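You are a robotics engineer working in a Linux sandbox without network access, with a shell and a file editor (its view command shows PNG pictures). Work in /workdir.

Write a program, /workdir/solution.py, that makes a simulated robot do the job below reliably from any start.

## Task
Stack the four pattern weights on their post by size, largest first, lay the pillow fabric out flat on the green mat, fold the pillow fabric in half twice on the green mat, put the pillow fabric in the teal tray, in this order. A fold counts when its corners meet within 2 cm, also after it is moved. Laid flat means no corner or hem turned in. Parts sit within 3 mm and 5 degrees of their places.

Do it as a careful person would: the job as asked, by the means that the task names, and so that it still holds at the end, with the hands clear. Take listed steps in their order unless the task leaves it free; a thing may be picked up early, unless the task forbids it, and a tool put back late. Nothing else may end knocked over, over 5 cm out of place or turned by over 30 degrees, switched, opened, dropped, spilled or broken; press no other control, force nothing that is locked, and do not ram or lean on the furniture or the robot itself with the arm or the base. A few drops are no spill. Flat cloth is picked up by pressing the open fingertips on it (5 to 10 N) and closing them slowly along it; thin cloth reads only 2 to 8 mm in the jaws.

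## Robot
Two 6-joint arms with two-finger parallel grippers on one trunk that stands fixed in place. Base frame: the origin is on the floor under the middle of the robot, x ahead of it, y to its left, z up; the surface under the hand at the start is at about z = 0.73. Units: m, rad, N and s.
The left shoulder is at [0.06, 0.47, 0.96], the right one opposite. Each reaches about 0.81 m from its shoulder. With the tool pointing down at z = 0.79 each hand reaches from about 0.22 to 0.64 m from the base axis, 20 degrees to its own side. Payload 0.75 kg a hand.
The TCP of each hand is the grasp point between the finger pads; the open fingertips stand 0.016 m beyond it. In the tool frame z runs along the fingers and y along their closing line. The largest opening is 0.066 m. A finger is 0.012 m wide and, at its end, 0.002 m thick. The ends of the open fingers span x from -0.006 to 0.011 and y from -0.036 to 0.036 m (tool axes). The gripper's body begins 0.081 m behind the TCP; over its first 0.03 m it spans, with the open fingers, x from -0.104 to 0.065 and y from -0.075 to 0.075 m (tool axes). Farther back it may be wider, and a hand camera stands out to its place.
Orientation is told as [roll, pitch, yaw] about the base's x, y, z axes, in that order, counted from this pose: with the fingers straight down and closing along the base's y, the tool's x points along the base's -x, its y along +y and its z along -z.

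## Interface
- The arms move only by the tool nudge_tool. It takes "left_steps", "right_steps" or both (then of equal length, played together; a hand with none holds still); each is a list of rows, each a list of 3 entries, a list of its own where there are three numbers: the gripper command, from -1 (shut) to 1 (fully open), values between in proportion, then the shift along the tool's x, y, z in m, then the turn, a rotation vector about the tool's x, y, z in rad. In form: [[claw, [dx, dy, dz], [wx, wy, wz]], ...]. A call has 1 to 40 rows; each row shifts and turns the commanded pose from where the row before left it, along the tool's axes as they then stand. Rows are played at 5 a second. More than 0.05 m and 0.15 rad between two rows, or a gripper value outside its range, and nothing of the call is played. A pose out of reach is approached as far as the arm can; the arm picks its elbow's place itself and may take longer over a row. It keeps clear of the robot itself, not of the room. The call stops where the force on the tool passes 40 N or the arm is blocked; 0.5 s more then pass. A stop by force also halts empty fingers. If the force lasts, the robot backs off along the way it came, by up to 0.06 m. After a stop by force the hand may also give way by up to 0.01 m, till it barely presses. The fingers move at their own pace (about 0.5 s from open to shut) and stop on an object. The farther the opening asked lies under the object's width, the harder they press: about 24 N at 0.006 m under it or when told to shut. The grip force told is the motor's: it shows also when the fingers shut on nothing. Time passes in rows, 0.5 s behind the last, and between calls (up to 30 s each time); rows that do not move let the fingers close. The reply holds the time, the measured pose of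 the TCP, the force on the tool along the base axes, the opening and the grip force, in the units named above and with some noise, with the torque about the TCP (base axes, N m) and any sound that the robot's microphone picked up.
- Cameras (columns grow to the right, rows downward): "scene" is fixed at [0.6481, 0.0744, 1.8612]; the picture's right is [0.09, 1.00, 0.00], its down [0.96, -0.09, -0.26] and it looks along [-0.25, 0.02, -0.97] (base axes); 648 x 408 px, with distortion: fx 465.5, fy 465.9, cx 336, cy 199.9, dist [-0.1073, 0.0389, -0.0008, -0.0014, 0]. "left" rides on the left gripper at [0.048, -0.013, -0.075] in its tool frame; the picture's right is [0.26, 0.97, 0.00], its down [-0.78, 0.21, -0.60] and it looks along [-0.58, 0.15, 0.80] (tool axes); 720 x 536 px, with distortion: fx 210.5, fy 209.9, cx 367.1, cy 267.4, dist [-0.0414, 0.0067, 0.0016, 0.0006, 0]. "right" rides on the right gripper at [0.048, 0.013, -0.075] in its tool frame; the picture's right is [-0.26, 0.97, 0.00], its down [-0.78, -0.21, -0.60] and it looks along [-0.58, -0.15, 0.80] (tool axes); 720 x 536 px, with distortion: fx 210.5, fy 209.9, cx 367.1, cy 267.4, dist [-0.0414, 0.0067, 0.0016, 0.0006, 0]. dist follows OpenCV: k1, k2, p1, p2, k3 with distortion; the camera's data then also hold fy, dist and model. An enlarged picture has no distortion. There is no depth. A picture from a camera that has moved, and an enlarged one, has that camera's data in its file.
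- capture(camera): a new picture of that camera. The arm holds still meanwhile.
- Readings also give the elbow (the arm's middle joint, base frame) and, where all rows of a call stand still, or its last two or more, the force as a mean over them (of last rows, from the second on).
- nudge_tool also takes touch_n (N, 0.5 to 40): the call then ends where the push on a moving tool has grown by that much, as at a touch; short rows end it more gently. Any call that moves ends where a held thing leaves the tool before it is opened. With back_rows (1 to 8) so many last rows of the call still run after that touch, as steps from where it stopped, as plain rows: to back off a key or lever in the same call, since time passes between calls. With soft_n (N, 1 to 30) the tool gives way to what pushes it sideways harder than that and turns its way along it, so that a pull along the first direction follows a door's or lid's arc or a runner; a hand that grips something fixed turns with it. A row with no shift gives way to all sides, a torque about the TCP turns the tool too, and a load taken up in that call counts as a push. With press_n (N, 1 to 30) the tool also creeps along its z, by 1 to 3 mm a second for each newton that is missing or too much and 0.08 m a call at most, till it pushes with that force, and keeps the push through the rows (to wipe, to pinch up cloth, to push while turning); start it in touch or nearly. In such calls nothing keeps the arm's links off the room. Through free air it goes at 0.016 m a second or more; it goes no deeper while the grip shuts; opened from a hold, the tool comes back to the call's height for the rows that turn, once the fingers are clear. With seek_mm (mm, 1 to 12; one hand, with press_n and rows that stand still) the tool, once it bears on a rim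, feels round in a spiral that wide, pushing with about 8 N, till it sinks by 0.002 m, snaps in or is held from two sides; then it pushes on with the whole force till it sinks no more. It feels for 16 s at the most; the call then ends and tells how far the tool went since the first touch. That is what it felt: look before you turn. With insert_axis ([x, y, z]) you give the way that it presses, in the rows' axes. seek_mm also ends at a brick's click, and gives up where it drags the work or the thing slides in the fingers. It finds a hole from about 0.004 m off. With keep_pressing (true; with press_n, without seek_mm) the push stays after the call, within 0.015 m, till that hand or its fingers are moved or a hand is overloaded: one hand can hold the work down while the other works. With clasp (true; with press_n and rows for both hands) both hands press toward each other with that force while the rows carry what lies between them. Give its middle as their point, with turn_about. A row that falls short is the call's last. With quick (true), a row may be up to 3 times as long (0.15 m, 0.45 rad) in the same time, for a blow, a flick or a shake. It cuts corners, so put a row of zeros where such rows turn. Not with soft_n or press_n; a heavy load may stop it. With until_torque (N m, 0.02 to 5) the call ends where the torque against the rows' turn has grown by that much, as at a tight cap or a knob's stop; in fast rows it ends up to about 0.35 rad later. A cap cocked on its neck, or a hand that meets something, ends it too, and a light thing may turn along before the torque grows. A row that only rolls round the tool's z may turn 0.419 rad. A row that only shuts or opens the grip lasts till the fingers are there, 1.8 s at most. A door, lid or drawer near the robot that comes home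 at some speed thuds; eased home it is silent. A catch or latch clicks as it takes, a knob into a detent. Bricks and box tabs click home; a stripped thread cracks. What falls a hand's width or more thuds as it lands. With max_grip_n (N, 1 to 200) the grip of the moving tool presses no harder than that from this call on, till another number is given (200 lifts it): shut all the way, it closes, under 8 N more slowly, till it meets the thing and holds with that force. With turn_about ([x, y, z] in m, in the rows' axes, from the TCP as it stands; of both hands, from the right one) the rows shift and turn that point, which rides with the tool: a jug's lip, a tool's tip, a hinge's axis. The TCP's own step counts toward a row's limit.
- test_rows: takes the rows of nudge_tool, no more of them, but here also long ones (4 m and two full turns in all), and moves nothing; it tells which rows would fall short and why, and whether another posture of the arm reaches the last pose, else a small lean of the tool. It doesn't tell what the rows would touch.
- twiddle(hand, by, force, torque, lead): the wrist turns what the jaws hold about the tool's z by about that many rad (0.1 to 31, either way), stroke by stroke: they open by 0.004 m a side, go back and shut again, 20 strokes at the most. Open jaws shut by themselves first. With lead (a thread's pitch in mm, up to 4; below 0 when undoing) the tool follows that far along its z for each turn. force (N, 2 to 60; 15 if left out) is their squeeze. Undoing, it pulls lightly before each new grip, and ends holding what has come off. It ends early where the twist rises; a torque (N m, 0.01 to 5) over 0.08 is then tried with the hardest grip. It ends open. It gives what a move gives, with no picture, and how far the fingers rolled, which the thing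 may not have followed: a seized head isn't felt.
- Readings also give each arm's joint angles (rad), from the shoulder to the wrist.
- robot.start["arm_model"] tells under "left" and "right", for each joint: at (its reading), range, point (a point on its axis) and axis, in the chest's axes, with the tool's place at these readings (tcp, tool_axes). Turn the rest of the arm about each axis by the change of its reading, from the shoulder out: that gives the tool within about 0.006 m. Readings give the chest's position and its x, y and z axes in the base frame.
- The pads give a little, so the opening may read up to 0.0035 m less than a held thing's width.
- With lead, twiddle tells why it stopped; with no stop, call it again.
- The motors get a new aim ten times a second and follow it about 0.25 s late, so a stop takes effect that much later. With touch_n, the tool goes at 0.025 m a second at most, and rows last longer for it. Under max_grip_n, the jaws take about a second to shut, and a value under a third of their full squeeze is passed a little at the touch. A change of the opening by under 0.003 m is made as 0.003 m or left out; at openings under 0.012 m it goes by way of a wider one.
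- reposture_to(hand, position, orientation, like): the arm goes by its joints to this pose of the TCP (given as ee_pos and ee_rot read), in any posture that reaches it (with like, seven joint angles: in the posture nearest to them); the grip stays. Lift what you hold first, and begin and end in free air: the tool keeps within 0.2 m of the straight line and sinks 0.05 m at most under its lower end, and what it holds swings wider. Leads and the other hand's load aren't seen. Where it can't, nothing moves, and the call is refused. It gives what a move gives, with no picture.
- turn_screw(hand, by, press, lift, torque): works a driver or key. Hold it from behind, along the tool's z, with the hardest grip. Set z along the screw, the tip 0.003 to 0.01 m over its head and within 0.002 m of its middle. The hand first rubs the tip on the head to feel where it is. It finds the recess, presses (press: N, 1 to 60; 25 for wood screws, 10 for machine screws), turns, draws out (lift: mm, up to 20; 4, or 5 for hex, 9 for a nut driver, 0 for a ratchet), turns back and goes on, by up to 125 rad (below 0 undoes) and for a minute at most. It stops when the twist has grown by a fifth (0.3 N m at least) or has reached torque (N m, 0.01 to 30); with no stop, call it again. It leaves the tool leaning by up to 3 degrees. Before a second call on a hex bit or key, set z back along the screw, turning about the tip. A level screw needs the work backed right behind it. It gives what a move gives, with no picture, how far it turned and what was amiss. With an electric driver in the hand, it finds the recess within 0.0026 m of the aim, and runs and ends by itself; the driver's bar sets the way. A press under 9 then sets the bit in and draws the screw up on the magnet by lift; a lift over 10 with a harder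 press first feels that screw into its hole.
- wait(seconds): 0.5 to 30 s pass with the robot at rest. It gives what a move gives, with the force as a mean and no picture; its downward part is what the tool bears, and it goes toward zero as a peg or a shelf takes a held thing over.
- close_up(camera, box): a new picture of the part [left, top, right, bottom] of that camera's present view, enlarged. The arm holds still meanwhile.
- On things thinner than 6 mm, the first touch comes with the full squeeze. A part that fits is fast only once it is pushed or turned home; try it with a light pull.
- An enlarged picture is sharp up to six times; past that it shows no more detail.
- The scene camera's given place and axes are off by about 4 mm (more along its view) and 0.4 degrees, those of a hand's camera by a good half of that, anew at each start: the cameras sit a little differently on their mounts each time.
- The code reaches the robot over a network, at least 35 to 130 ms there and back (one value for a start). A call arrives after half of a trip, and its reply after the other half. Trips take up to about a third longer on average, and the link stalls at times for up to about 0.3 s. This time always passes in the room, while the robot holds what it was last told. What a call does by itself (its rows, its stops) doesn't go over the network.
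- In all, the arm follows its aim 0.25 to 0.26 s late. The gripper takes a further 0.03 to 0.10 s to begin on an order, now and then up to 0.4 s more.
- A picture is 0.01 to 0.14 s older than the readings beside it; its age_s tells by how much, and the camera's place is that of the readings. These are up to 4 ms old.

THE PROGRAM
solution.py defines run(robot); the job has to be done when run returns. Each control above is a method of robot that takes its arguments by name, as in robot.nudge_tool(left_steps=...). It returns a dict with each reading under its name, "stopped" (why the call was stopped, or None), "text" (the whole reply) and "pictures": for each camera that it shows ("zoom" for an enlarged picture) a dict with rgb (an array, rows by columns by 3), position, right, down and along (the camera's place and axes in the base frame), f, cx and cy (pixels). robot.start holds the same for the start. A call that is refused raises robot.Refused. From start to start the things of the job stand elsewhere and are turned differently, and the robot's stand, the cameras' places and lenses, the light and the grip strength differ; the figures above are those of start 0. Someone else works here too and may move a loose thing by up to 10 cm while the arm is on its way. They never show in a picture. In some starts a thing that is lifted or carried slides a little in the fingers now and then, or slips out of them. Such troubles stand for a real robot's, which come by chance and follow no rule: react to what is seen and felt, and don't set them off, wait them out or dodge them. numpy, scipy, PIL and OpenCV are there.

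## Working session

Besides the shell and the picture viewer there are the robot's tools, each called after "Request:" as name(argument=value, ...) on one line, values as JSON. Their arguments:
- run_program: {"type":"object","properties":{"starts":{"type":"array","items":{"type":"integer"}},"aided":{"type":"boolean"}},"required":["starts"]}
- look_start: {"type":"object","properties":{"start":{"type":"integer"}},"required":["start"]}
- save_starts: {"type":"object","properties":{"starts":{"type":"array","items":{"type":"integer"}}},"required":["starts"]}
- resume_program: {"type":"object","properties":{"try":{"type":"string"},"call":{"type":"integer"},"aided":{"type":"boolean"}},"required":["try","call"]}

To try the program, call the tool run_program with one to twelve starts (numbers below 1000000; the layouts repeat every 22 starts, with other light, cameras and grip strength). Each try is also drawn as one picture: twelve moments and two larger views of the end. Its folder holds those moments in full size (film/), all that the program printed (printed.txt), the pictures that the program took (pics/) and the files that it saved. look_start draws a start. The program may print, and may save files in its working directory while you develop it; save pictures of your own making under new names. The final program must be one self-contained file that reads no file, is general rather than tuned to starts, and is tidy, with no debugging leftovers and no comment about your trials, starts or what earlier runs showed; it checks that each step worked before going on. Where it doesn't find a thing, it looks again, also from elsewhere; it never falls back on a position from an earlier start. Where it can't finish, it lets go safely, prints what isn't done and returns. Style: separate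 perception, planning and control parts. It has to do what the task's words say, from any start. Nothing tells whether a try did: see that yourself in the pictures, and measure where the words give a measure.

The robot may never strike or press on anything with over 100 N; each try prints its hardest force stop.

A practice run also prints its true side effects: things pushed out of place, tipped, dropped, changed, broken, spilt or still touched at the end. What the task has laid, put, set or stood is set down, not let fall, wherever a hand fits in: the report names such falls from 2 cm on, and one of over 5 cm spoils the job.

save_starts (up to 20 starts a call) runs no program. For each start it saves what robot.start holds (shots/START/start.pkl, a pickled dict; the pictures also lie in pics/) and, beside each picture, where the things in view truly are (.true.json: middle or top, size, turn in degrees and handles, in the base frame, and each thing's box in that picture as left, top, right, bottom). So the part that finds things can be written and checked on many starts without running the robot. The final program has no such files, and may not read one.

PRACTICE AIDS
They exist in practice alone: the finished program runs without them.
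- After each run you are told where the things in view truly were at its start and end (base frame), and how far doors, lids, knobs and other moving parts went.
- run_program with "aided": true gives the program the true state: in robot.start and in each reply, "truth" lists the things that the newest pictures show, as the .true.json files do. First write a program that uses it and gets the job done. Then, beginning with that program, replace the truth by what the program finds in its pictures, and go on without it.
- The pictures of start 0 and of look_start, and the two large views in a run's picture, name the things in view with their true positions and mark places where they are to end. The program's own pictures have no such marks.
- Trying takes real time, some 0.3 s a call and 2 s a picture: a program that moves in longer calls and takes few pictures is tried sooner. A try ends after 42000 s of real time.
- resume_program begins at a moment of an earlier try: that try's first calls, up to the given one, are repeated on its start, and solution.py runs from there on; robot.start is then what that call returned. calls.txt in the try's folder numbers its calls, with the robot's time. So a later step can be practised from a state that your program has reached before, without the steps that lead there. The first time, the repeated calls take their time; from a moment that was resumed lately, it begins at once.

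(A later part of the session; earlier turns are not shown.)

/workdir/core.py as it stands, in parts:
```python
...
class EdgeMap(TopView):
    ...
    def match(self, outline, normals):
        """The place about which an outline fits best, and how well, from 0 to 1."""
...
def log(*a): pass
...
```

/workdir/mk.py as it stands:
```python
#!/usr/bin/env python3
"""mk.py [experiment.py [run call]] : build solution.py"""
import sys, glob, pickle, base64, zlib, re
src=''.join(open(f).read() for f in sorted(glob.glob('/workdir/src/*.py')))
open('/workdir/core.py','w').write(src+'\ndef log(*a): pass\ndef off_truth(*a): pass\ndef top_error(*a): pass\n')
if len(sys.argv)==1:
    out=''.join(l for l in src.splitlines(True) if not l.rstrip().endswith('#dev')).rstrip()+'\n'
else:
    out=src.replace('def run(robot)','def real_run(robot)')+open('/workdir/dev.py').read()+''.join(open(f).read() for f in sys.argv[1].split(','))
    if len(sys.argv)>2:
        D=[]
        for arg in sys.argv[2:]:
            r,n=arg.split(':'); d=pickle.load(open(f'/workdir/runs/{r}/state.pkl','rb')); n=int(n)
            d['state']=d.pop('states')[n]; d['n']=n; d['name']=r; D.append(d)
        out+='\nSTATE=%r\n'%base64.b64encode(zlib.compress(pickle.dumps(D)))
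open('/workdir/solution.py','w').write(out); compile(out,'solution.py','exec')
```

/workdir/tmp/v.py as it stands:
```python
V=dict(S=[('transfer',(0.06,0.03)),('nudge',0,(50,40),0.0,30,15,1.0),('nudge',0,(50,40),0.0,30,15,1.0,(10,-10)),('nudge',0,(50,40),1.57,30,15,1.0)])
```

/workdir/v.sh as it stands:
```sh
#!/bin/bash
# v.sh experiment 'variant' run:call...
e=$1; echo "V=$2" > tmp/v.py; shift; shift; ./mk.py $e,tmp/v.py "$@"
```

```bash
cd /workdir && ./v.sh e83.py "dict(push=6,S=[('nudge',0,(55,30),0.0,48,12,1.0,(14,10)),('nudge',0,(55,30),0.0,48,12,1.0),('nudge',0,(35,45),1.57,48,12,1.0,(12,-12)),('nudge',0,(35,45),1.57,48,12,1.0)])" 164_start227:400
```

```text
(no output)
```

Request:
resume_program(try="164_start227", call=400, aided=true)

```text
start 227: the program ran to its end; ended at 758 s after 79 calls; force stops 0; side effects: none; picture: runs/168_start227/film.png
truly, at the start (base frame, m): weight post middle [0.573, -0.366, 0.772], turned 131.0 degrees; large pattern weight middle [0.403, -0.447, 0.744], turned -94.0 degrees; medium pattern weight middle [0.324, -0.37, 0.744], turned 111.0 degrees; small pattern weight middle [0.325, -0.443, 0.744], turned 1.0 degrees; tiny pattern weight middle [0.408, -0.371, 0.744], turned -94.0 degrees; pillow fabric middle [0.65, 0.318, 0.753], its own corners [[0.746, 0.395, 0.745], [0.574, 0.422, 0.739], [0.54, 0.251, 0.739], [0.741, 0.222, 0.747]], 27% lying open; green mat top [0.475, -0.025, 0.73], turned 90.0 degrees; fabric tray top [0.394, 0.366, 0.734], turned -94.0 degrees; pattern weight tray middle [0.358, -0.414, 0.736], turned -94.0 degrees; teal tray middle [0.394, 0.366, 0.75], turned -94.0 degrees
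truly, at the end (base frame, m): weight post middle [0.573, -0.366, 0.772], turned 131.0 degrees; large pattern weight middle [0.403, -0.447, 0.744], turned -94.0 degrees; medium pattern weight middle [0.324, -0.37, 0.744], turned 111.0 degrees; small pattern weight middle [0.325, -0.443, 0.744], turned 1.0 degrees; tiny pattern weight middle [0.408, -0.371, 0.744], turned -94.0 degrees; pillow fabric middle [0.372, 0.026, 0.735], its own corners [[0.284, -0.075, 0.733], [0.289, -0.053, 0.73], [0.277, -0.055, 0.731], [0.274, -0.067, 0.732]], 27% lying open; green mat top [0.475, -0.025, 0.73], turned 90.0 degrees; fabric tray top [0.394, 0.366, 0.734], turned -94.0 degrees; pattern weight tray middle [0.358, -0.414, 0.736], turned -94.0 degrees; teal tray middle [0.394, 0.366, 0.75], turned -94.0 degrees
[402 0s 4r] NOTE nudge [0,(55,30),0.0,48,12,1.0,(14,10)]
[407 651s 11r] NOTE before 17 0[-8,-2,2] 3[-11,-4,1] 1[2,8,0] at[11,0] 27
[407 651s 11r] NOTE cost 0.0 [14,10]
[414 667s 55r] NOTE held 2.0 24 0[9,-3,16] 3[-11,-6,2] 1[2,9,1] at[16,-3] 27
[416 669s 66r] NOTE moved 24 0[9,-1,16] 3[-11,-6,2] 1[1,9,1] at[28,3] 27
[421 675s 97r] NOTE END 19 0[-8,-3,6] 3[-11,-5,3] 1[3,8,0] at[18,10] 27
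[421 675s 97r] NOTE nudge [0,(55,30),0.0,48,12,1.0]
[426 678s 103r] NOTE before 19 0[-8,-3,6] 3[-11,-5,3] 1[3,8,0] at[11,3] 27
[426 678s 103r] NOTE cost 0.0 [-3,-2]
[433 693s 140r] NOTE held 2.0 28 0[13,-5,15] 3[-12,-6,2] 1[2,8,1] at[14,3] 27
[435 694s 146r] NOTE moved 22 0[9,-7,10] 3[-12,-5,2] 1[2,9,0] at[8,3] 26
[440 700s 176r] NOTE END 21 0[-11,-4,5] 3[-12,-6,2] 1[3,9,0] at[7,3] 27
[440 700s 176r] NOTE nudge [0,(35,45),1.57,48,12,1.0,(12,-12)]
[445 703s 182r] NOTE before 21 0[-11,-4,5] 3[-12,-6,2] 1[3,9,0] at[11,3] 27
[445 703s 182r] NOTE cost 0.0 [12,-12]
[452 720s 226r] NOTE held 2.0 18 0[-5,7,15] 3[-14,3,3] 1[3,10,1] at[13,-1] 27
[454 722s 233r] NOTE moved 17 0[-5,7,15] 3[-14,3,3] 1[2,10,1] at[25,-12] 26
[459 728s 260r] NOTE END 23 0[-12,-8,4] 3[-14,0,2] 1[2,10,0] at[22,-10] 25
[459 728s 260r] NOTE nudge [0,(35,45),1.57,48,12,1.0]
[464 734s 267r] NOTE before 23 0[-13,-7,4] 3[-14,2,2] 1[3,10,0] at[12,4] 25
[464 734s 267r] NOTE cost 0.0 [-1,8]
[470 750s 302r] STOP stopped in row 3 (left hand): the held thing left the tool; the commanded pose is now the measured one
[472 751s 307r] NOTE held 2.0 20 0[-12,12,9] 3[-13,-2,3] 1[2,12,1] at[14,-5] 26
[474 752s 312r] NOTE moved 31 0[-18,25,1] 3[-12,-2,2] 1[2,12,1] at[13,-6] 29
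[479 758s 337r] NOTE END 22 0[-19,9,3] 3[-12,-2,2] 1[3,12,0] at[14,-7] 24
```

```bash
cd /workdir && grep -n "def is_folded" -B1 -A8 src/20_fabric_view.py; grep -n "def is_spread" -A34 src/20_fabric_view.py; awk '/^\[319 /{f=1} f' runs/164_start228/log.txt | head -24 | cut -c1-200; R=0.17 python3 tmp/hv.py 164 4 228:320-345 225:412-432
```

```text
175-
176:    def is_folded(self):
177-        return not self.is_spread() and self.area > 0.82 * self.box.size.prod()
178-
179-    def is_flat(self):
180-        """The near hem has to be the straightest, as the first fold will hide it."""
181-        return (self.area > 0.972 * FABRIC_SIZE.prod() and self.open_corners().all() and self.deepest_dent() < 0.017
182-                and self.worst_shortfall() < 0.02 and self.shortfall(self.HEMS[-1]) < 0.014)
183-
184-
173:    def is_spread(self):
174-        return self.area > 0.09 and min(map(self.shortfall, self.HEMS.values())) < 0.075
175-
176-    def is_folded(self):
177-        return not self.is_spread() and self.area > 0.82 * self.box.size.prod()
178-
179-    def is_flat(self):
180-        """The near hem has to be the straightest, as the first fold will hide it."""
181-        return (self.area > 0.972 * FABRIC_SIZE.prod() and self.open_corners().all() and self.deepest_dent() < 0.017
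182-                and self.worst_shortfall() < 0.02 and self.shortfall(self.HEMS[-1]) < 0.014)
183-
184-
185-def tip_near(view, tip, spread=0.022):
186-    """A tip of the fabric as a closer picture shows it; as it was, if it is not to be seen."""
187-    top = TopView(view, tip.place, 0.13, 0.001, 0.002)
188-    for patch in fabric_patches(top)[:1]:
189-        rim = Silhouette(top, patch).rim
190-        near = rim[length(rim - tip.place) < spread]
191-        if len(near):
192-            return tip._replace(place=near[np.argmin(near @ tip.inward)])
193-    return tip
194-
195-
196-def corner_rise(view, scene, seen, index):
197-    """How high a corner stands: by how far its tip shifts against the print behind it, from the scene camera's
198-    picture to a slanting one."""
199-    corner = seen.corners()[index]
200-    inner = corner.place + 0.065 * corner.inward
201-    pattern = print_of(seen.top.sample(inner + millimetres(np.mgrid[-25:26, -25:26])))
202-    score, *cell = best_match(print_of(view.sample(above(inner + millimetres(np.mgrid[-45:46, -45:46]), 0.002))), pattern)
203-    expected = corner._replace(place=corner.place + 0.001 * (np.array(cell) - 20))
204-    slant = np.subtract(*((corner.place - point[:2]) / (point[2] - TABLE_Z) for point in (view.pose.point, scene.pose.point)))
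205-    return (tip_near(view, expected, 0.03).place - expected.place) @ slant / (slant @ slant) if score > 0.5 else 0.0
206-
207-
[319 478s 1432r] NOTE ruck 0.97 0.76
[319 478s 1432r] NOTE fit 0.97 [12.5 -0.2 -0.1  0.4]
[319 478s 1432r] NOTE gap 14 [7,-4,16] true 11 [[5,-4,12],[4,5,5],[0,-1,6],[11,-2,7]]
[321 482s 1435r] post [ 0.5534 -0.3707] 0.81 ('off', [-0.6, 1.3], 0.772)
[321 482s 1435r] teal tray [0.3926 0.3528] 0.82 ('off', [0.6, -2.2], 0.75)
[321 482s 1436r] basket [0.6411 0.2965] 0.65 ('off', [-0.9, -4.5], 0.76)
[321 482s 1436r] weight tray [ 0.3676 -0.4113] 0.79 ('off', [-1.4, -2.3], 0.736)
[323 482s 1438r]    fabric [[0.334, 0.261, 0.742], [0.343, 0.26, 0.735], [0.337, 0.256, 0.736], [0.336, 0.267, 0.737]] open 0.27 top 0.76 {}
[323 482s 1438r]    seen 0.0362 Rectangle(middle=array([0.3999, 0.3566]), size=array([0.1716, 0.2272]), yaw=np.float64(0.05068744152358455))
[325 487s 1442r] closer [0. 0. 0.] 0.0
[327 490s 1449r]    left [0.4005 0.3529 0.7366] err [1.6 1.3 3.4] [-0.1 -0.2  0.3] F [-4.5, 2.5, 19.0] o 0.0492 q [ 0.32  0.5   2.02 -0.04  0.67 -1.22]
[328 491s 1456r]    left [0.4004 0.3528 0.7368] err [1.5 1.2 2. ] [-0.1 -0.1  0.3] F [0.1, 1.3, 8.4] o 0.0492 q [ 0.32  0.5   2.01 -0.04  0.67 -1.22]
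[330 494s 1475r] PINCHED left 0.0034
[342 510s 1526r] NOTE tip [33,324,338,44][110,42,-5]
[342 510s 1526r] NOTE 85
[351 520s 1553r] NOTE tip [26,308,324,29][-22,-5,-2]
[351 520s 1553r] NOTE -48
[360 529s 1577r] NOTE tip [33,320,336,41][119,18,-9]
[360 529s 1577r] NOTE -90
[369 539s 1630r] NOTE tip [59,315,331,66][-2,13,1]
[369 539s 1630r] NOTE -87
[373 544s 1657r] PINCHED right 0.0
[384 557s 1738r] NOTE tip [33,318,336,40][7,9,-1]
[384 557s 1738r] NOTE -79
```

View /workdir/tmp/a.png

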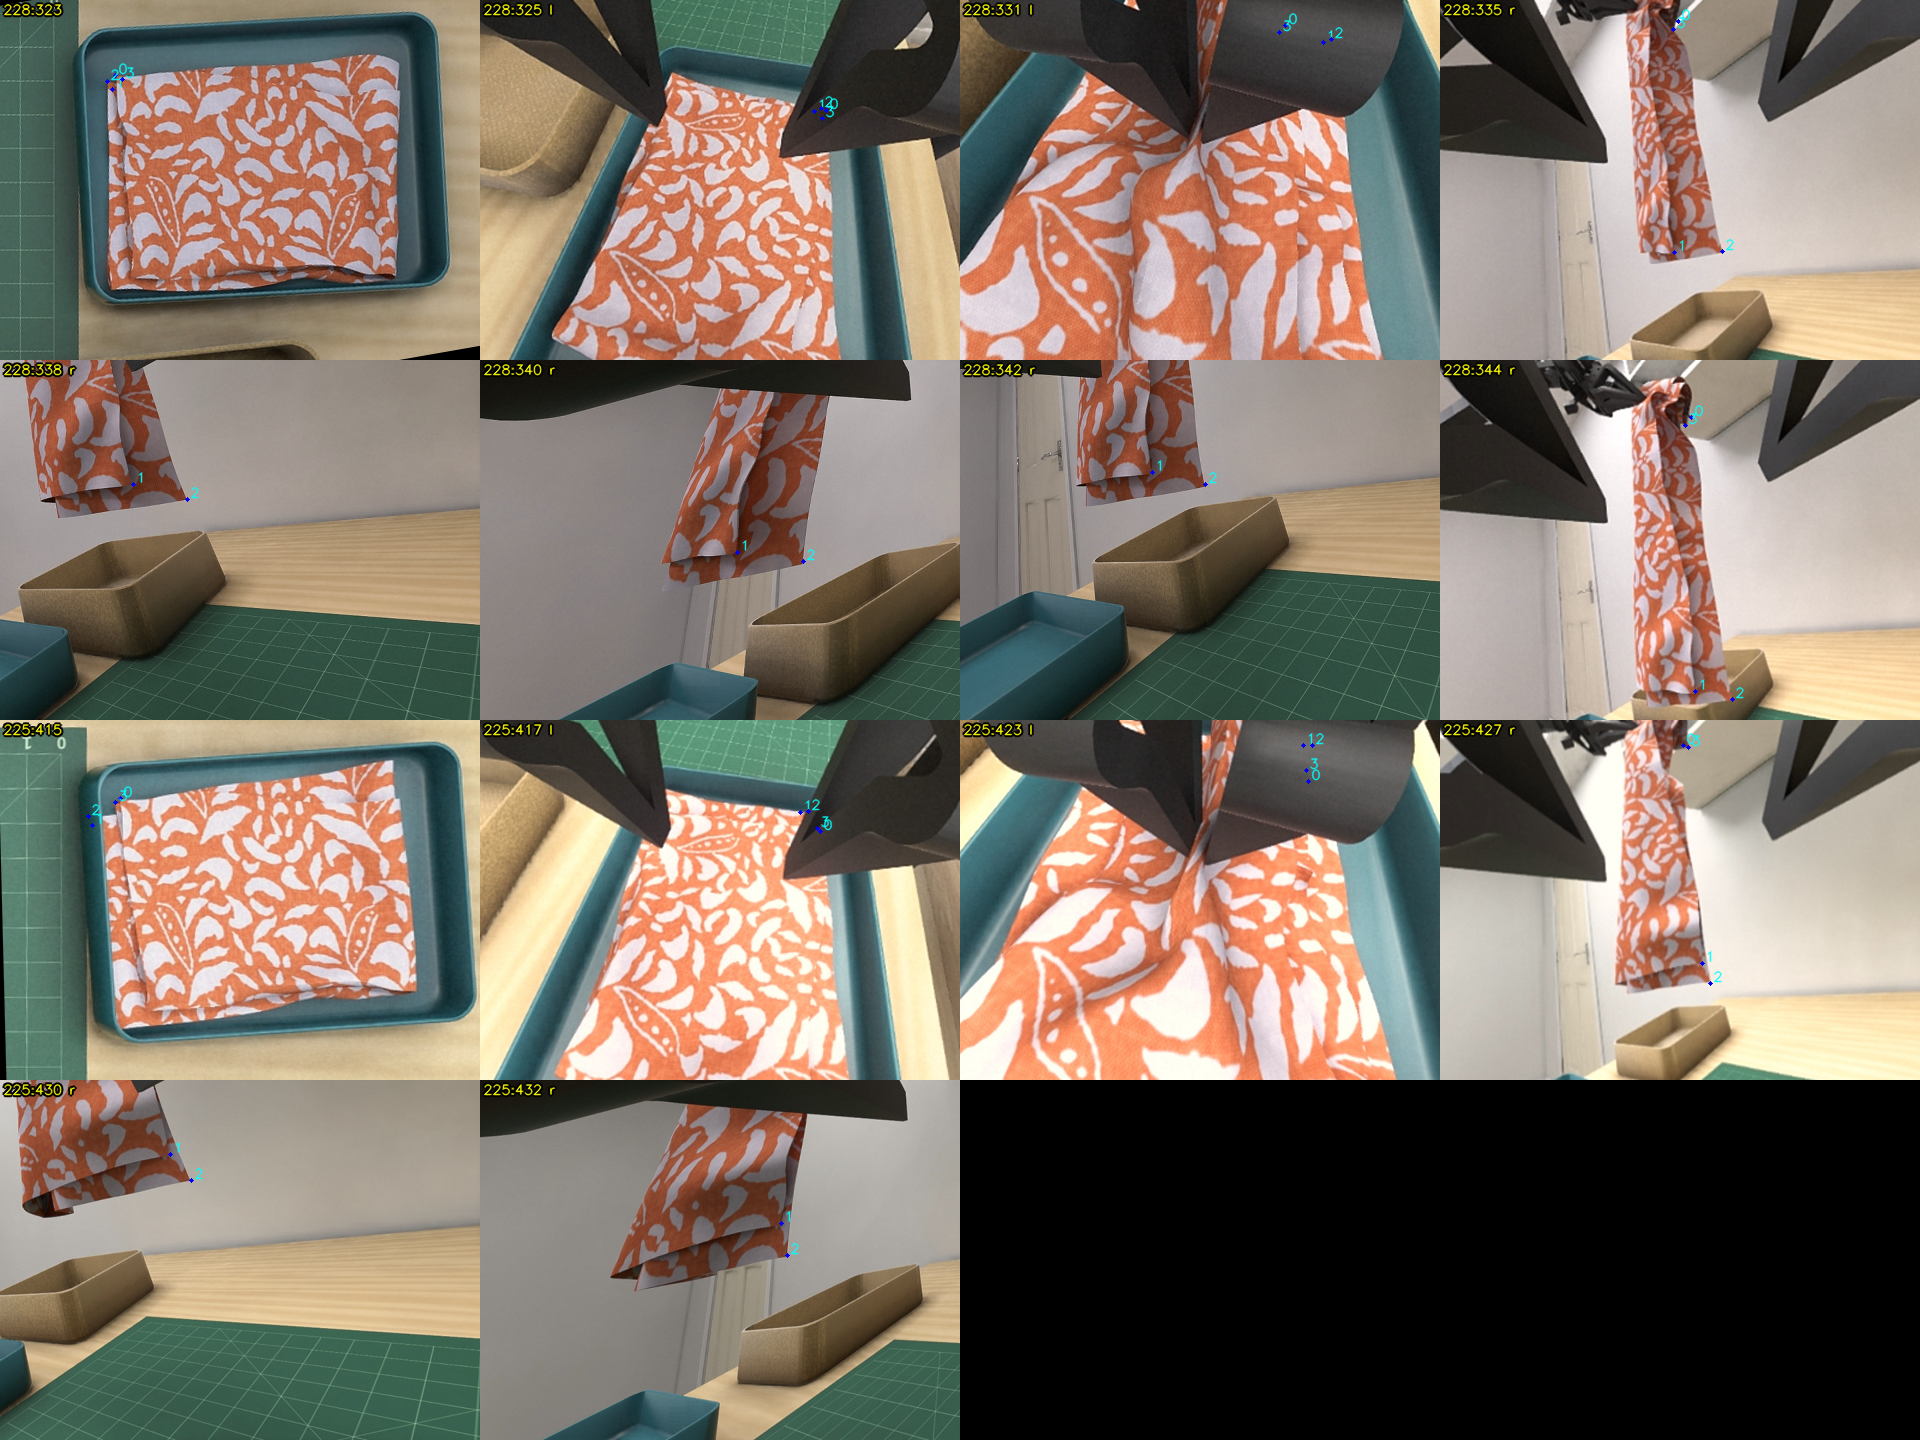

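```bash
cd /workdir && cat > tmp/pn.py <<'EOF'
import sys,re,glob,os
from collections import defaultdict
for p in sys.argv[1:]:
  for d in sorted(glob.glob(f'/workdir/runs/{p}_start*')):
    L=open(d+'/log.txt').read().splitlines(); out=[]; arm=False
    for l in L:
        s=l.split('] ',1)[-1]
        if s.startswith('closer'): arm=True
        elif s.startswith('PINCHED') and arm: out.append('%.1f'%(1000*float(s.split()[2]))); arm=False
        elif s.startswith('NOTE dis'): out.append('d'+s.split()[2]+' |')
        elif s.startswith('NOTE FLAT'): out.append('FLAT')
        elif s.startswith('NOTE MISHAP'): out.append('MIS')
        elif re.match(r'NOTE \d+ l\d',s): out.append('U')
    print(d.split('/')[-1],*out)
EOF
python3 tmp/pn.py 154 156 164
```

```text
154_start166 U 2.2 d143 | U 2.4 d0 | 2.2 2.3 d0 | 2.2 2.3 d0 | 2.0 2.4 d0 | 2.3 2.2 d0 | 2.5 2.3 d0 | 2.2 U 2.2 d0 | 2.4 2.2 d0 | MIS 2.0 2.4 d68 | 2.2 2.2 d0 | 2.4 2.4 d63 | 3.1 2.2 d66 | 2.4 2.4 d60 | 2.0 U 3.1 d340 | U U 2.0 d144 | U MIS 3.5 U U 2.2 d129 |
154_start168 U 1.9 d0 | FLAT MIS 2.2 U 2.5 d184 | U 2.2 d30 | 2.4 1.9 d30 | 2.1 2.4 d0 | FLAT MIS 1.9 MIS 3.7 U U 2.2 d71 | U 3.6 d224 | U MIS 2.2 U U 2.5 d211 | U 1.9 d119 | U MIS 4.0 U 3.9 d216 | U 9.6 d115 | U 2.4 d79 |
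154_start171 U 2.4 d250 | U U U 3.7 d60 | MIS 2.4 U 2.4 d120 | U 2.0 d181 | U 2.4 d82 | U MIS 3.4 U U U MIS 3.4 U U 2.4 d69 | 2.4 3.1 d75 | 2.0 2.4 d60 | 2.4 2.0 d64 | 4.8 2.4 d62 | 2.4 2.0 d1 | FLAT MIS 2.4
154_start174 U 2.4 d0 | FLAT MIS 2.4 U U 2.4 d0 | FLAT MIS 1.9 U U 2.2 d0 | 2.2 1.9 d60 | 2.4 2.4 d60 | 2.4 4.1 d0 | 2.4 2.4 d60 | 2.4 2.7 d60 | 1.9 MIS 3.0 U U 2.4 d30 |
154_start91 U 2.4 d0 | FLAT
154_start92 U 2.5 d0 | FLAT MIS 2.0 U 2.5 d0 | 2.5 2.2 d0 | FLAT MIS 2.5 U 2.2 d295 | U 3.1 d60 | U 2.5 d0 | 2.5 8.4 d0 | FLAT
154_start93 U 2.4 d64 | U U 1.9 d60 | U 1.9 d0 | FLAT MIS 1.9 U 2.6 d266 | U 2.4 d60 | 3.4 2.4 d100 | 2.2 2.2 d0 | 2.4 2.4 d0 | 2.4 2.4 d30 | 8.2 2.4 d30 | 2.4 U 2.4 d61 | U 2.6 d60 | 7.9 2.4 d60 | MIS 3.6 2.2 d60 | 8.9 2.2 d60 | 2.4 2.4 d60 | 2.2 2.4 d60 | FLAT MIS
154_start94 U 2.4 d0 | FLAT
154_start95 U 2.4 d0 | FLAT
154_start96 U 2.2 d60 | 2.2 2.6 d0 | FLAT MIS 2.2 U MIS 1.9 MIS 3.0 U 2.6 d60 | U 2.6 d0 | 1.9 2.2 d0 | 2.2 2.2 d0 | FLAT MIS 3.0 U 2.2 d144 | MIS 5.2 U U 2.6 d30 |
154_start98 U 2.3 d0 | FLAT MIS 2.5 U 2.3 d0 | 2.5 2.5 d0 | FLAT MIS 4.2 U 2.3 d70 | U MIS 8.0 U U U 2.3 d60 | 2.3 1.9 d0 | FLAT MIS 2.9 U 3.2 d254 | U U 2.1 d60 | U 2.3 d62 | MIS 2.3 U U 2.3 d0 |
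154_start99 U 2.1 d0 | FLAT MIS 3.6 U U 2.9 d127 | MIS 4.2 U 1.9 d315 | U 1.9 d350 | U U 2.1 d49 | MIS 3.6 U 3.6 d185 | U 2.3 d0 | 9.0 1.9 d60 | 2.1 2.1 d0 | 9.5 2.1 d352 | MIS 2.5 U 2.3 d276 | U 2.1 d60 |
156_start200 U 2.3 d30 | 2.3 2.3 d0 | FLAT MIS 3.2 U 1.9 d213 |
156_start201 U 2.6 d30 | 2.2 1.9 d0 | FLAT MIS
156_start202 U 2.4 d30 | 2.2 2.3 d30 | 2.0 1.1 d343 | MIS 2.3 U 2.4 d60 | 3.8 3.1 d30 |
156_start203 U 2.4 d0 | FLAT
156_start204 U U 2.8 d0 | 2.1 2.0 d62 | 2.7 2.0 d30 | FLAT
156_start205 U 2.2 d68 | 2.8 2.2 d30 | FLAT MIS
156_start206 U 2.1 d90 | U 2.4 d295 | U 2.4 d60 | U 2.4 d0 | MIS
156_start207 U 2.2 d0 | FLAT
156_start208 U U 1.9 d30 | 2.3 1.9 d0 | 2.3 2.7 d0 | FLAT MIS
156_start209 U 2.2 d0 | 2.5 2.7 d0 | FLAT MIS 2.2 U 2.2 d0 | FLAT MIS
156_start210 U 2.2 d60 | 2.3 2.5 d0 | FLAT MIS 2.5 U 2.0 d144 |
156_start211 U 2.4 d0 | FLAT
164_start220 U 2.7 d30 | FLAT MIS 2.5 U 2.1 d60 | U 2.1 d0 | 2.9 2.5 d60 | 2.1 3.0 d60 |
164_start221 U 2.3 d0 | 2.3 2.3 d0 | FLAT MIS 4.9 U U 2.3 d0 | FLAT MIS 2.5 U
164_start222 U 2.5 d0 | FLAT MIS 2.2 U 2.0 d317 | U U 2.2 d60 | 3.0 2.1 d0 | FLAT MIS 4.2 U 2.3 d127 | U 2.5 d85 |
164_start223 U 2.1 d0 | 2.4 8.4 d225 | MIS 2.8 U 2.4 d71 | 1.8 2.4 d30 | 2.1 2.4 d30 | 2.1 2.4 d30 | FLAT MIS
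164_start224 U 2.6 d0 | FLAT 2.4 U U 2.6 d89 | 2.4 2.4 d84 | 9.9 2.2 d84 | 2.2 2.4 d77 | 2.0 2.4 d0 | 2.2 2.4 d89 | 2.0 U 2.0 d60 | U 2.2 d88 |
164_start225 U 2.4 d0 | FLAT MIS 3.3 U 2.7 d395 | U 2.7 d365 | U 2.4 d217 | U 2.4 d0 | FLAT MIS
164_start226 U 2.2 d162 | U 2.4 d346 | U 2.4 d60 | 2.1 1.9 d30 | 2.9 2.1 d0 | FLAT
164_start227 U 2.8 d143 | U 4.0 d125 | U 3.2 d0 | U 2.0 d0 | FLAT MIS 2.4 U U 2.4 d125 | U 2.4 d104 | U 2.4 d0 | FLAT MIS
164_start228 U 2.2 d60 | FLAT 3.4 U 8.9 d163 | U 1.9 d340 | U 4.1 d176 | U 3.4 d90 | MIS 9.1 U 2.9 d208 |
164_start229 U 2.5 d0 | FLAT MIS 2.5 U U 2.2 d60 | 2.5 2.2 d0 | FLAT MIS 1.8 MIS 2.5 U U 2.2 d30 | FLAT MIS
164_start230 U 2.2 d0 | 2.2 2.2 d0 | FLAT MIS 3.3 U 2.0 d386 | U 3.7 d81 | U 2.0 d30 | 4.0 2.2 d60 | 8.1 2.4 d32 |
164_start231 U 2.8 d154 | U 2.5 d117 | U 2.3 d114 | U 3.0 d81 | MIS 2.8 U 2.1 d62 | U 2.3 d0 | 2.1 2.1 d272 | MIS 2.3 U 2.3 d60 | 2.3 9.4 d0 | 2.3 2.1 d60 | 2.3 2.3 d60 | 2.3 2.3 d60 |
```

```bash
cd /workdir && grep -n "def lower_layers_end" -B26 -A22 src/*.py | cut -d- -f2- | cut -c1-190; awk '/NOTE near/{f=1} f' runs/164_start220/log.txt | head -44 | cut -c1-190
```

```text
182-                and self.worst_shortfall() < 0.02 and self.shortfall(self.HEMS[-1]) < 0.014)
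183-
184-
185-def tip_near(view, tip, spread=0.022):
186-    """A tip of the fabric as a closer picture shows it; as it was, if it is not to be seen."""
187-    top = TopView(view, tip.place, 0.13, 0.001, 0.002)
188-    for patch in fabric_patches(top)[:1]:
189-        rim = Silhouette(top, patch).rim
190-        near = rim[length(rim - tip.place) < spread]
191-        if len(near):
192-            return tip._replace(place=near[np.argmin(near @ tip.inward)])
193-    return tip
194-
195-
196-def corner_rise(view, scene, seen, index):
197-    """How high a corner stands: by how far its tip shifts against the print behind it, from the scene camera's
198-    picture to a slanting one."""
199-    corner = seen.corners()[index]
200-    inner = corner.place + 0.065 * corner.inward
201-    pattern = print_of(seen.top.sample(inner + millimetres(np.mgrid[-25:26, -25:26])))
202-    score, *cell = best_match(print_of(view.sample(above(inner + millimetres(np.mgrid[-45:46, -45:46]), 0.002))), pattern)
203-    expected = corner._replace(place=corner.place + 0.001 * (np.array(cell) - 20))
204-    slant = np.subtract(*((corner.place - point[:2]) / (point[2] - TABLE_Z) for point in (view.pose.point, scene.pose.point)))
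205-    return (tip_near(view, expected, 0.03).place - expected.place) @ slant / (slant @ slant) if score > 0.5 else 0.0
206-
207-
src/20_fabric_view.py:208:def lower_layers_end(strip, figure):
209-    """On which side and how far the lower layer stands out at the end of a strip that lies with its hems on the far
210-    side; None if the upper layer's corners are not at the strip's."""
211-    right, left = (best_match(strip.corner_print(index)[:74], figure[8:56, 10:44]) for index in strip.HEMS[1])
212-    log('NOTE ends', np.round([right, left], 2).tolist())  #dev
213-    if min(right[0], left[0]) < 0.8:
214-        return None
215-    return "right" if right[1] > left[1] else "left", 0.001 * abs(right[1] - left[1])
216-
217-
218-# Where the four corners of a packet lie, and the ways from there along its long and its short hems.
219-LooseCorner = namedtuple("LooseCorner", "place axes")
220-
221-
222-def loose_corner(packet, side):
223-    """The loose corner of a packet that lies with its closed end to the left, and was folded open on a given side."""
224-    axes = np.array([packet.box.axes[:, 1], -SIDE[side] * packet.box.axes[:, 0]])
225-    return LooseCorner(packet.tip_toward(-axes.sum(0)).place, axes)
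226-
227-
228-def outermost_corners(rim, corner):
229-    """The corners that stand out at a packet's loose corner, from the one farthest along to the one farthest across."""
230-    rim = rim[length(rim - corner.place) < 0.035]
[170 266s 780r] NOTE near [-10,1,-2]
[172 269s 785r]    left [0.3126 0.085  0.7323] err [-0.9  2.1  3.6] [-0.2 -0.2  0.5] F [-4.1, 4.5, 12.9] o 0.0536 q [0.9  0.61 1.85 0.33 0.47 2.17]
[172 269s 785r]    right [ 0.3056 -0.0306  0.7342] err [1.4 1.7 6.5] [ 0.4 -0.3 -0.2] F [-3.1, -7.8, 19.9] o 0.0555 q [ 0.95  0.67  1.76  0.55  0.4  -1.1 ]
[173 269s 791r]    left [0.3127 0.0849 0.7322] err [-0.7  2.1  5.7] [-0.3 -0.1  0.3] F [-5.1, 8.8, 18.3] o 0.054 q [0.9  0.61 1.85 0.34 0.47 2.16]
[175 274s 824r] PINCHED left 0.0046
[176 274s 826r] PINCHED right 0.0017
[178 276s 835r]    right [ 0.3357 -0.0286  0.7344] err [-1.3  5.3  3.9] [ 0.5 -0.2  0.6] F [-2.8, -1.7, 9.0] o 0.0017 q [ 0.9   0.71  1.67  0.56  0.46 -1.16]
[182 281s 863r]    right [ 0.3017 -0.0334  0.734 ] err [ 1.4 -1.8  6.3] [ 0.2  0.1 -0.3] F [-5.5, -11.2, 19.4] o 0.0543 q [ 0.96  0.66  1.77  0.56  0.4  -1.1 ]
[183 282s 870r]    >> nudge_tool ['stopped in row 6 (right hand): the force on the tool passed its limit at 43 N (the readings are from after the stop); the commanded pose is now the measure
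[183 282s 870r] STOP stopped in row 6 (right hand): the force on the tool passed its limit at 43 N (the readings are from after the stop); the commanded pose is now the measured one
[184 284s 878r] PINCHED right 0.0009
[186 286s 884r]    right [ 0.3305 -0.0298  0.7341] err [2.6 1.4 3.6] [ 0.4 -0.2  0. ] F [-0.3, -2.1, 8.0] o 0.0009 q [ 0.91  0.7   1.69  0.56  0.44 -1.14]
[191 291s 919r]    right [ 0.2958 -0.0317  0.7339] err [-3.5  3.2  6.1] [0.4 0.2 0. ] F [-7.1, -10.6, 20.9] o 0.0549 q [ 0.97  0.66  1.78  0.57  0.39 -1.11]
[191 291s 919r] NOTE ease right 20.9
[194 296s 947r] PINCHED right 0.0021
[196 297s 955r]    right [ 0.3276 -0.031   0.7344] err [0.2 2.  3.8] [ 0.6 -0.2 -0.1] F [-1.2, -3.0, 8.4] o 0.0021 q [ 0.91  0.7   1.71  0.57  0.44 -1.15]
[200 302s 979r]    right [ 0.306  -0.0303  0.7352] err [4.1 3.1 7.5] [ 0.8 -0.2 -0.9] F [-1.7, -5.1, 16.0] o 0.0534 q [ 0.95  0.67  1.76  0.57  0.4  -1.1 ]
[202 306s 1004r] PINCHED right 0.003
[206 310s 1032r]    fabric [[0.177, 0.028, 0.853], [0.388, -0.112, 0.731], [0.385, -0.134, 0.731], [0.183, 0.017, 0.883]] open 0.27 top 0.936 {}
[206 310s 1032r]    seen 0.0429 Rectangle(middle=array([0.2574, 0.0035]), size=array([0.3405, 0.1973]), yaw=np.float64(-0.49793003058962465))
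[206 310s 1032r] NOTE end [407,-63]
[209 316s 1074r] NOTE [-80,78,8] [-96,102,7]
[211 319s 1092r] NOTE [-92,87,7] [-106,110,10]
[213 322s 1099r] NOTE [-92,86,6] [-106,110,9]
[217 331s 1112r]    right [ 0.3686 -0.1142  0.7316] err [5.1 2.4 3.4] [ 0.5 -0.7 -0.2] F [2.0, 0.9, 14.4] o 0.0053 q [ 0.83  0.76  1.49 -0.    0.93 -0.3 ]
[218 332s 1118r]    right [ 0.3686 -0.1143  0.7316] err [5.2 2.3 6.9] [ 0.6 -0.6 -0.2] F [1.1, -0.4, 15.6] o 0.0053 q [ 0.83  0.76  1.49  0.    0.92 -0.3 ]
[221 336s 1126r] post [ 0.5469 -0.25  ] 0.78 ('off', [1.0, 1.2], 0.772)
[221 336s 1127r] teal tray [0.3799 0.4783] 0.83 ('off', [-1.0, -2.5], 0.75)
[221 336s 1127r] basket [0.6769 0.4763] 0.71 ('off', [-2.0, -0.5], 0.76)
[221 336s 1128r] weight tray [ 0.3615 -0.2827] 0.8 ('off', [0.6, -1.5], 0.736)
[223 336s 1130r]    fabric [[0.28, -0.008, 0.742], [0.386, -0.115, 0.731], [0.382, -0.136, 0.731], [0.296, -0.034, 0.736]] open 0.22 top 0.768 {}
[223 336s 1130r]    seen 0.0293 Rectangle(middle=array([ 0.3146, -0.0386]), size=array([0.175 , 0.1943]), yaw=np.float64(-0.283612940813825))
[223 336s 1130r] NOTE FOLD[164,[-56,65,12],[50,-42,1],[46,-63,1],[-40,39,6]]
[223 336s 1130r] NOTE size [20,-23] 0.869
[223 336s 1130r] NOTE beyond [[0,-3],[1,-5],[3,-5]] [[150,64],[7,15],[2,-5],[124,48]]
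[226 343s 1143r]    left [ 0.3173 -0.0407  0.734 ] err [ 4.8 -3.4 10.6] [-1.1 -0.5  0.4] F [0.1, -0.5, 17.3] o 0.0659 q [ 1.09  1.09  0.81 -0.02  1.25  0.64]
[227 344s 1150r]    left [ 0.3163 -0.0392  0.7347] err [ 3.8 -1.9  8.3] [-0.5 -0.3  0.3] F [-3.2, 7.0, 6.2] o 0.0659 q [ 1.09  1.09  0.8  -0.02  1.27  0.64]
[228 349s 1189r]    left [0.3627 0.1301 0.7343] err [-1.5 -9.8  7.9] [-1.  -0.8 -0.3] F [3.1, -5.6, 8.7] o 0.0659 q [ 0.83  0.69  1.62 -0.01  0.82 -0.95]
[228 349s 1189r]    right [ 0.1595 -0.2218  0.9996] err [ 1.5 -3.4 -0.4] [-0.1 -0.  -0. ] F [0.9, 2.4, 0.2] o 0.0053 q [ 1.15 -0.25  1.99  0.    1.44 -0.08]
[232 354s 1197r] post [ 0.5469 -0.25  ] 0.78 ('off', [1.0, 1.2], 0.772)
[232 354s 1197r] teal tray [0.3799 0.4783] 0.83 ('off', [-1.0, -2.5], 0.75)
[232 354s 1198r] basket [0.6769 0.4763] 0.71 ('off', [-2.0, -0.5], 0.76)
[232 354s 1198r] weight tray [ 0.3615 -0.2827] 0.8 ('off', [0.6, -1.5], 0.736)
[234 354s 1200r]    fabric [[0.387, 0.183, 0.742], [0.307, 0.054, 0.731], [0.285, 0.053, 0.731], [0.364, 0.162, 0.736]] open 0.22 top 0.773 {}
```

```bash
cd /workdir && for r in runs/15[4-6]_start* runs/164_start*; do grep -E "NOTE (ends|right 0|left 0|MISHAP|DONE|in [0-9-])" $r/log.txt | sed -E 's/^\[([0-9]+) ([0-9]+)s [0-9]+r\] (NOTE )?//' | awk -v r=${r#runs/} '/^ends/{s=r" "$0; n=0; next} s&&/^(right|left)/{s=s" "$0; next} s{print s" => "substr($0,1,40); s=""}'; done | sed 's/\.0\b//g; s/, /,/g'
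```

```text
154_start168 ends [[0.97,19,10],[0.96,9,10]] right 0-3[-11,4,0]1-2[-11,5,0] => MISHAP the packet's corners do not lie o
154_start168 ends [[0.97,10,9],[0.96,15,11]] left 0-3[-5,-3,-4]1-2[-5,-4,0] => MISHAP the packet's corners do not lie o
154_start171 ends [[0.96,21,10],[0.95,7,9]] right 0-3[41,-31,1]1-2[17,4,10] => MISHAP the fabric's corners do not meet
154_start174 ends [[0.98,17,10],[0.99,9,10]] right 0-3[-8,4,0]1-2[-10,3,0] => in 3
154_start174 ends [[0.98,21,10],[0.9,9,10]] right 0-3[24,-27,14]1-2[15,-8,0] => MISHAP the fabric's corners do not meet
154_start91 ends [[0.98,17,11],[0.99,9,10]] right 0-3[-10,3,0]1-2[-10,3,0] => in 6
154_start92 ends [[0.97,19,10],[0.97,9,10]] right 0-3[-7,5,0]1-2[-11,2,0] => in 3
154_start92 ends [[0.99,18,11],[0.95,8,11]] right 0-3[28,-15,0]1-2[7,-4,1] => MISHAP the fabric's corners do not meet
154_start92 ends [[0.92,8,11],[0.97,20,11]] left 0-3[10,-3,0]1-2[12,-2,4] => in 8
154_start93 ends [[0.89,8,10],[0.98,17,11]] left 0-3[9,3,0]1-2[12,-2,11] => MISHAP the fabric's corners do not meet
154_start93 ends [[0.99,7,10],[0.97,18,12]] left 0-3[8,0,3]1-2[13,4,13] => MISHAP the strip's end has fallen beyond
154_start94 ends [[0.97,19,11],[0.98,9,10]] right 0-3[-9,3,-2]1-2[-13,4,-2] => in 10
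154_start95 ends [[0.97,18,11],[0.98,9,10]] right 0-3[-9,-2,-4]1-2[-10,10,0] => in 13
154_start96 ends [[0.97,15,11],[0.96,8,9]] right 0-3[-5,5,0]1-2[-7,15,0] => in 3
154_start96 ends [[0.96,9,10],[0.94,21,10]] left 0-3[-23,3,-18]1-2[-7,0,0] => MISHAP the fabric's corners do not meet
154_start98 ends [[0.97,18,11],[0.98,9,10]] right 0-3[-9,4,-3]1-2[-11,5,-1] => MISHAP the jaws get no clean hold of all
154_start98 ends [[0.9,7,10],[0.98,19,11]] left 0-3[28,24,13]1-2[11,1,11] => MISHAP the packet's corners do not lie o
154_start99 ends [[0.98,18,10],[1,8,10]] right 0-3[-6,3,0]1-2[-11,6,0] => in 5
155_start178 ends [[0.96,18,11],[0.96,10,11]] right 0-3[-10,2,-2]1-2[-11,3,0] => MISHAP the packet's corners do not lie o
155_start180 ends [[0.97,9,10],[0.96,22,11]] left 0-3[11,-2,-1]1-2[10,-1,3] => MISHAP the packet's corners do not lie o
155_start186 ends [[0.99,22,9],[0.99,9,10]] right 0-3[-14,13,-3]1-2[-14,3,0] => MISHAP the packet's corners do not lie o
155_start190 ends [[0.98,18,11],[0.98,9,10]] right 0-3[-10,2,-5]1-2[-6,5,-1] => MISHAP the fabric's corners do not meet
156_start200 ends [[0.98,16,11],[0.98,9,10]] right 0-3[-7,1,-1]1-2[-9,8,0] => MISHAP the packet's corners do not lie o
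156_start201 ends [[0.98,14,11],[0.97,10,10]] right 0-3[-7,-1,0]1-2[-8,6,0] => MISHAP the fabric's corners do not meet
156_start203 ends [[0.97,19,10],[0.98,7,10]] right 0-3[-12,1,0]1-2[-10,5,1] => in 8
156_start204 ends [[0.98,16,11],[0.98,8,10]] right 0-3[-5,4,-2]1-2[-5,11,-3] => in 7
156_start205 ends [[0.94,14,10],[0.91,11,9]] right 0-3[-11,5,7]1-2[-7,11,0] => in 1
156_start207 ends [[0.97,19,10],[0.98,9,10]] right 0-3[-9,3,0]1-2[-9,4,0] => in 13
156_start208 ends [[0.98,17,11],[0.97,9,9]] right 0-3[-1,-5,-3]1-2[-6,9,0] => MISHAP the fabric's corners do not meet
156_start209 ends [[0.98,16,11],[0.98,10,10]] right 0-3[-6,1,-4]1-2[-9,7,0] => MISHAP the packet's corners do not lie o
156_start209 ends [[0.98,8,9],[0.98,19,10]] left 0-3[6,3,0]1-2[7,0,6] => MISHAP the packet's corners do not lie o
156_start210 ends [[0.96,20,10],[0.96,9,9]] right 0-3[-11,3,-1]1-2[-10,10,0] => MISHAP the fabric's corners do not meet
156_start211 ends [[0.96,19,10],[0.97,10,19]] right 0-3[-14,2,-2]1-2[-17,-8,2] => in 10
164_start220 ends [[0.98,17,11],[0.97,9,10]] right 0-3[-10,1,-2]1-2[-12,6,0] => MISHAP the packet's corners do not lie o
164_start221 ends [[0.97,20,11],[0.95,9,8]] right 0-3[-11,4,-1]1-2[-6,5,-1] => MISHAP the fabric's corners do not meet
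164_start221 ends [[0.98,21,11],[0.96,9,10]] right 0-3[11,1,6]1-2[11,-7,0] => in 5
164_start222 ends [[0.95,22,10],[0.47,10,20]] => MISHAP the fabric's corners do not meet
164_start222 ends [[0.98,17,10],[0.99,9,10]] right 0-3[13,-3,-6]1-2[8,-4,0] => MISHAP the fabric's corners do not meet
164_start223 ends [[0.94,19,11],[0.9,8,10]] right 0-3[-11,3,6]1-2[-9,-1,-10] => MISHAP the jaws get no clean hold of all
164_start224 ends [[0.97,17,11],[0.98,9,11]] right 0-3[-11,2,0]1-2[-10,3,0] => in 6
164_start225 ends [[0.99,18,11],[0.99,9,10]] right 0-3[-8,2,2]1-2[-7,10,0] => in 5
164_start225 ends [[0.99,9,11],[0.98,16,10]] left 0-3[-4,1,-1]1-2[-11,0,0] => MISHAP the packet's corners do not lie o
164_start226 ends [[0.95,21,10],[0.93,9,10]] right 0-3[9,-2,6]1-2[15,-3,2] => in 8
164_start227 ends [[0.98,20,11],[0.98,8,9]] right 0-3[-11,7,-4]1-2[-14,0,0] => in 8
164_start227 ends [[0.95,10,10],[0.95,16,11]] left 0-3[-8,-2,-9]1-2[-9,-8,-4] => MISHAP the packet's corners do not lie o
164_start228 ends [[0.96,17,11],[0.96,9,10]] right 0-3[-8,4,0]1-2[-11,3,0] => in 6
164_start229 ends [[0.97,19,11],[0.96,10,10]] right 0-3[-9,4,-1]1-2[-11,5,0] => in 6
164_start229 ends [[0.98,9,10],[0.49,10,20]] => MISHAP the fabric's corners do not meet
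164_start229 ends [[0.86,23,13],[0.98,8,12]] right 0-3[15,3,8]1-2[19,-17,-1] => MISHAP the strip's end has fallen beyond
164_start230 ends [[0.97,18,11],[0.97,10,10]] right 0-3[-8,1,2]1-2[-11,5,0] => MISHAP the jaws get no clean hold of all
```

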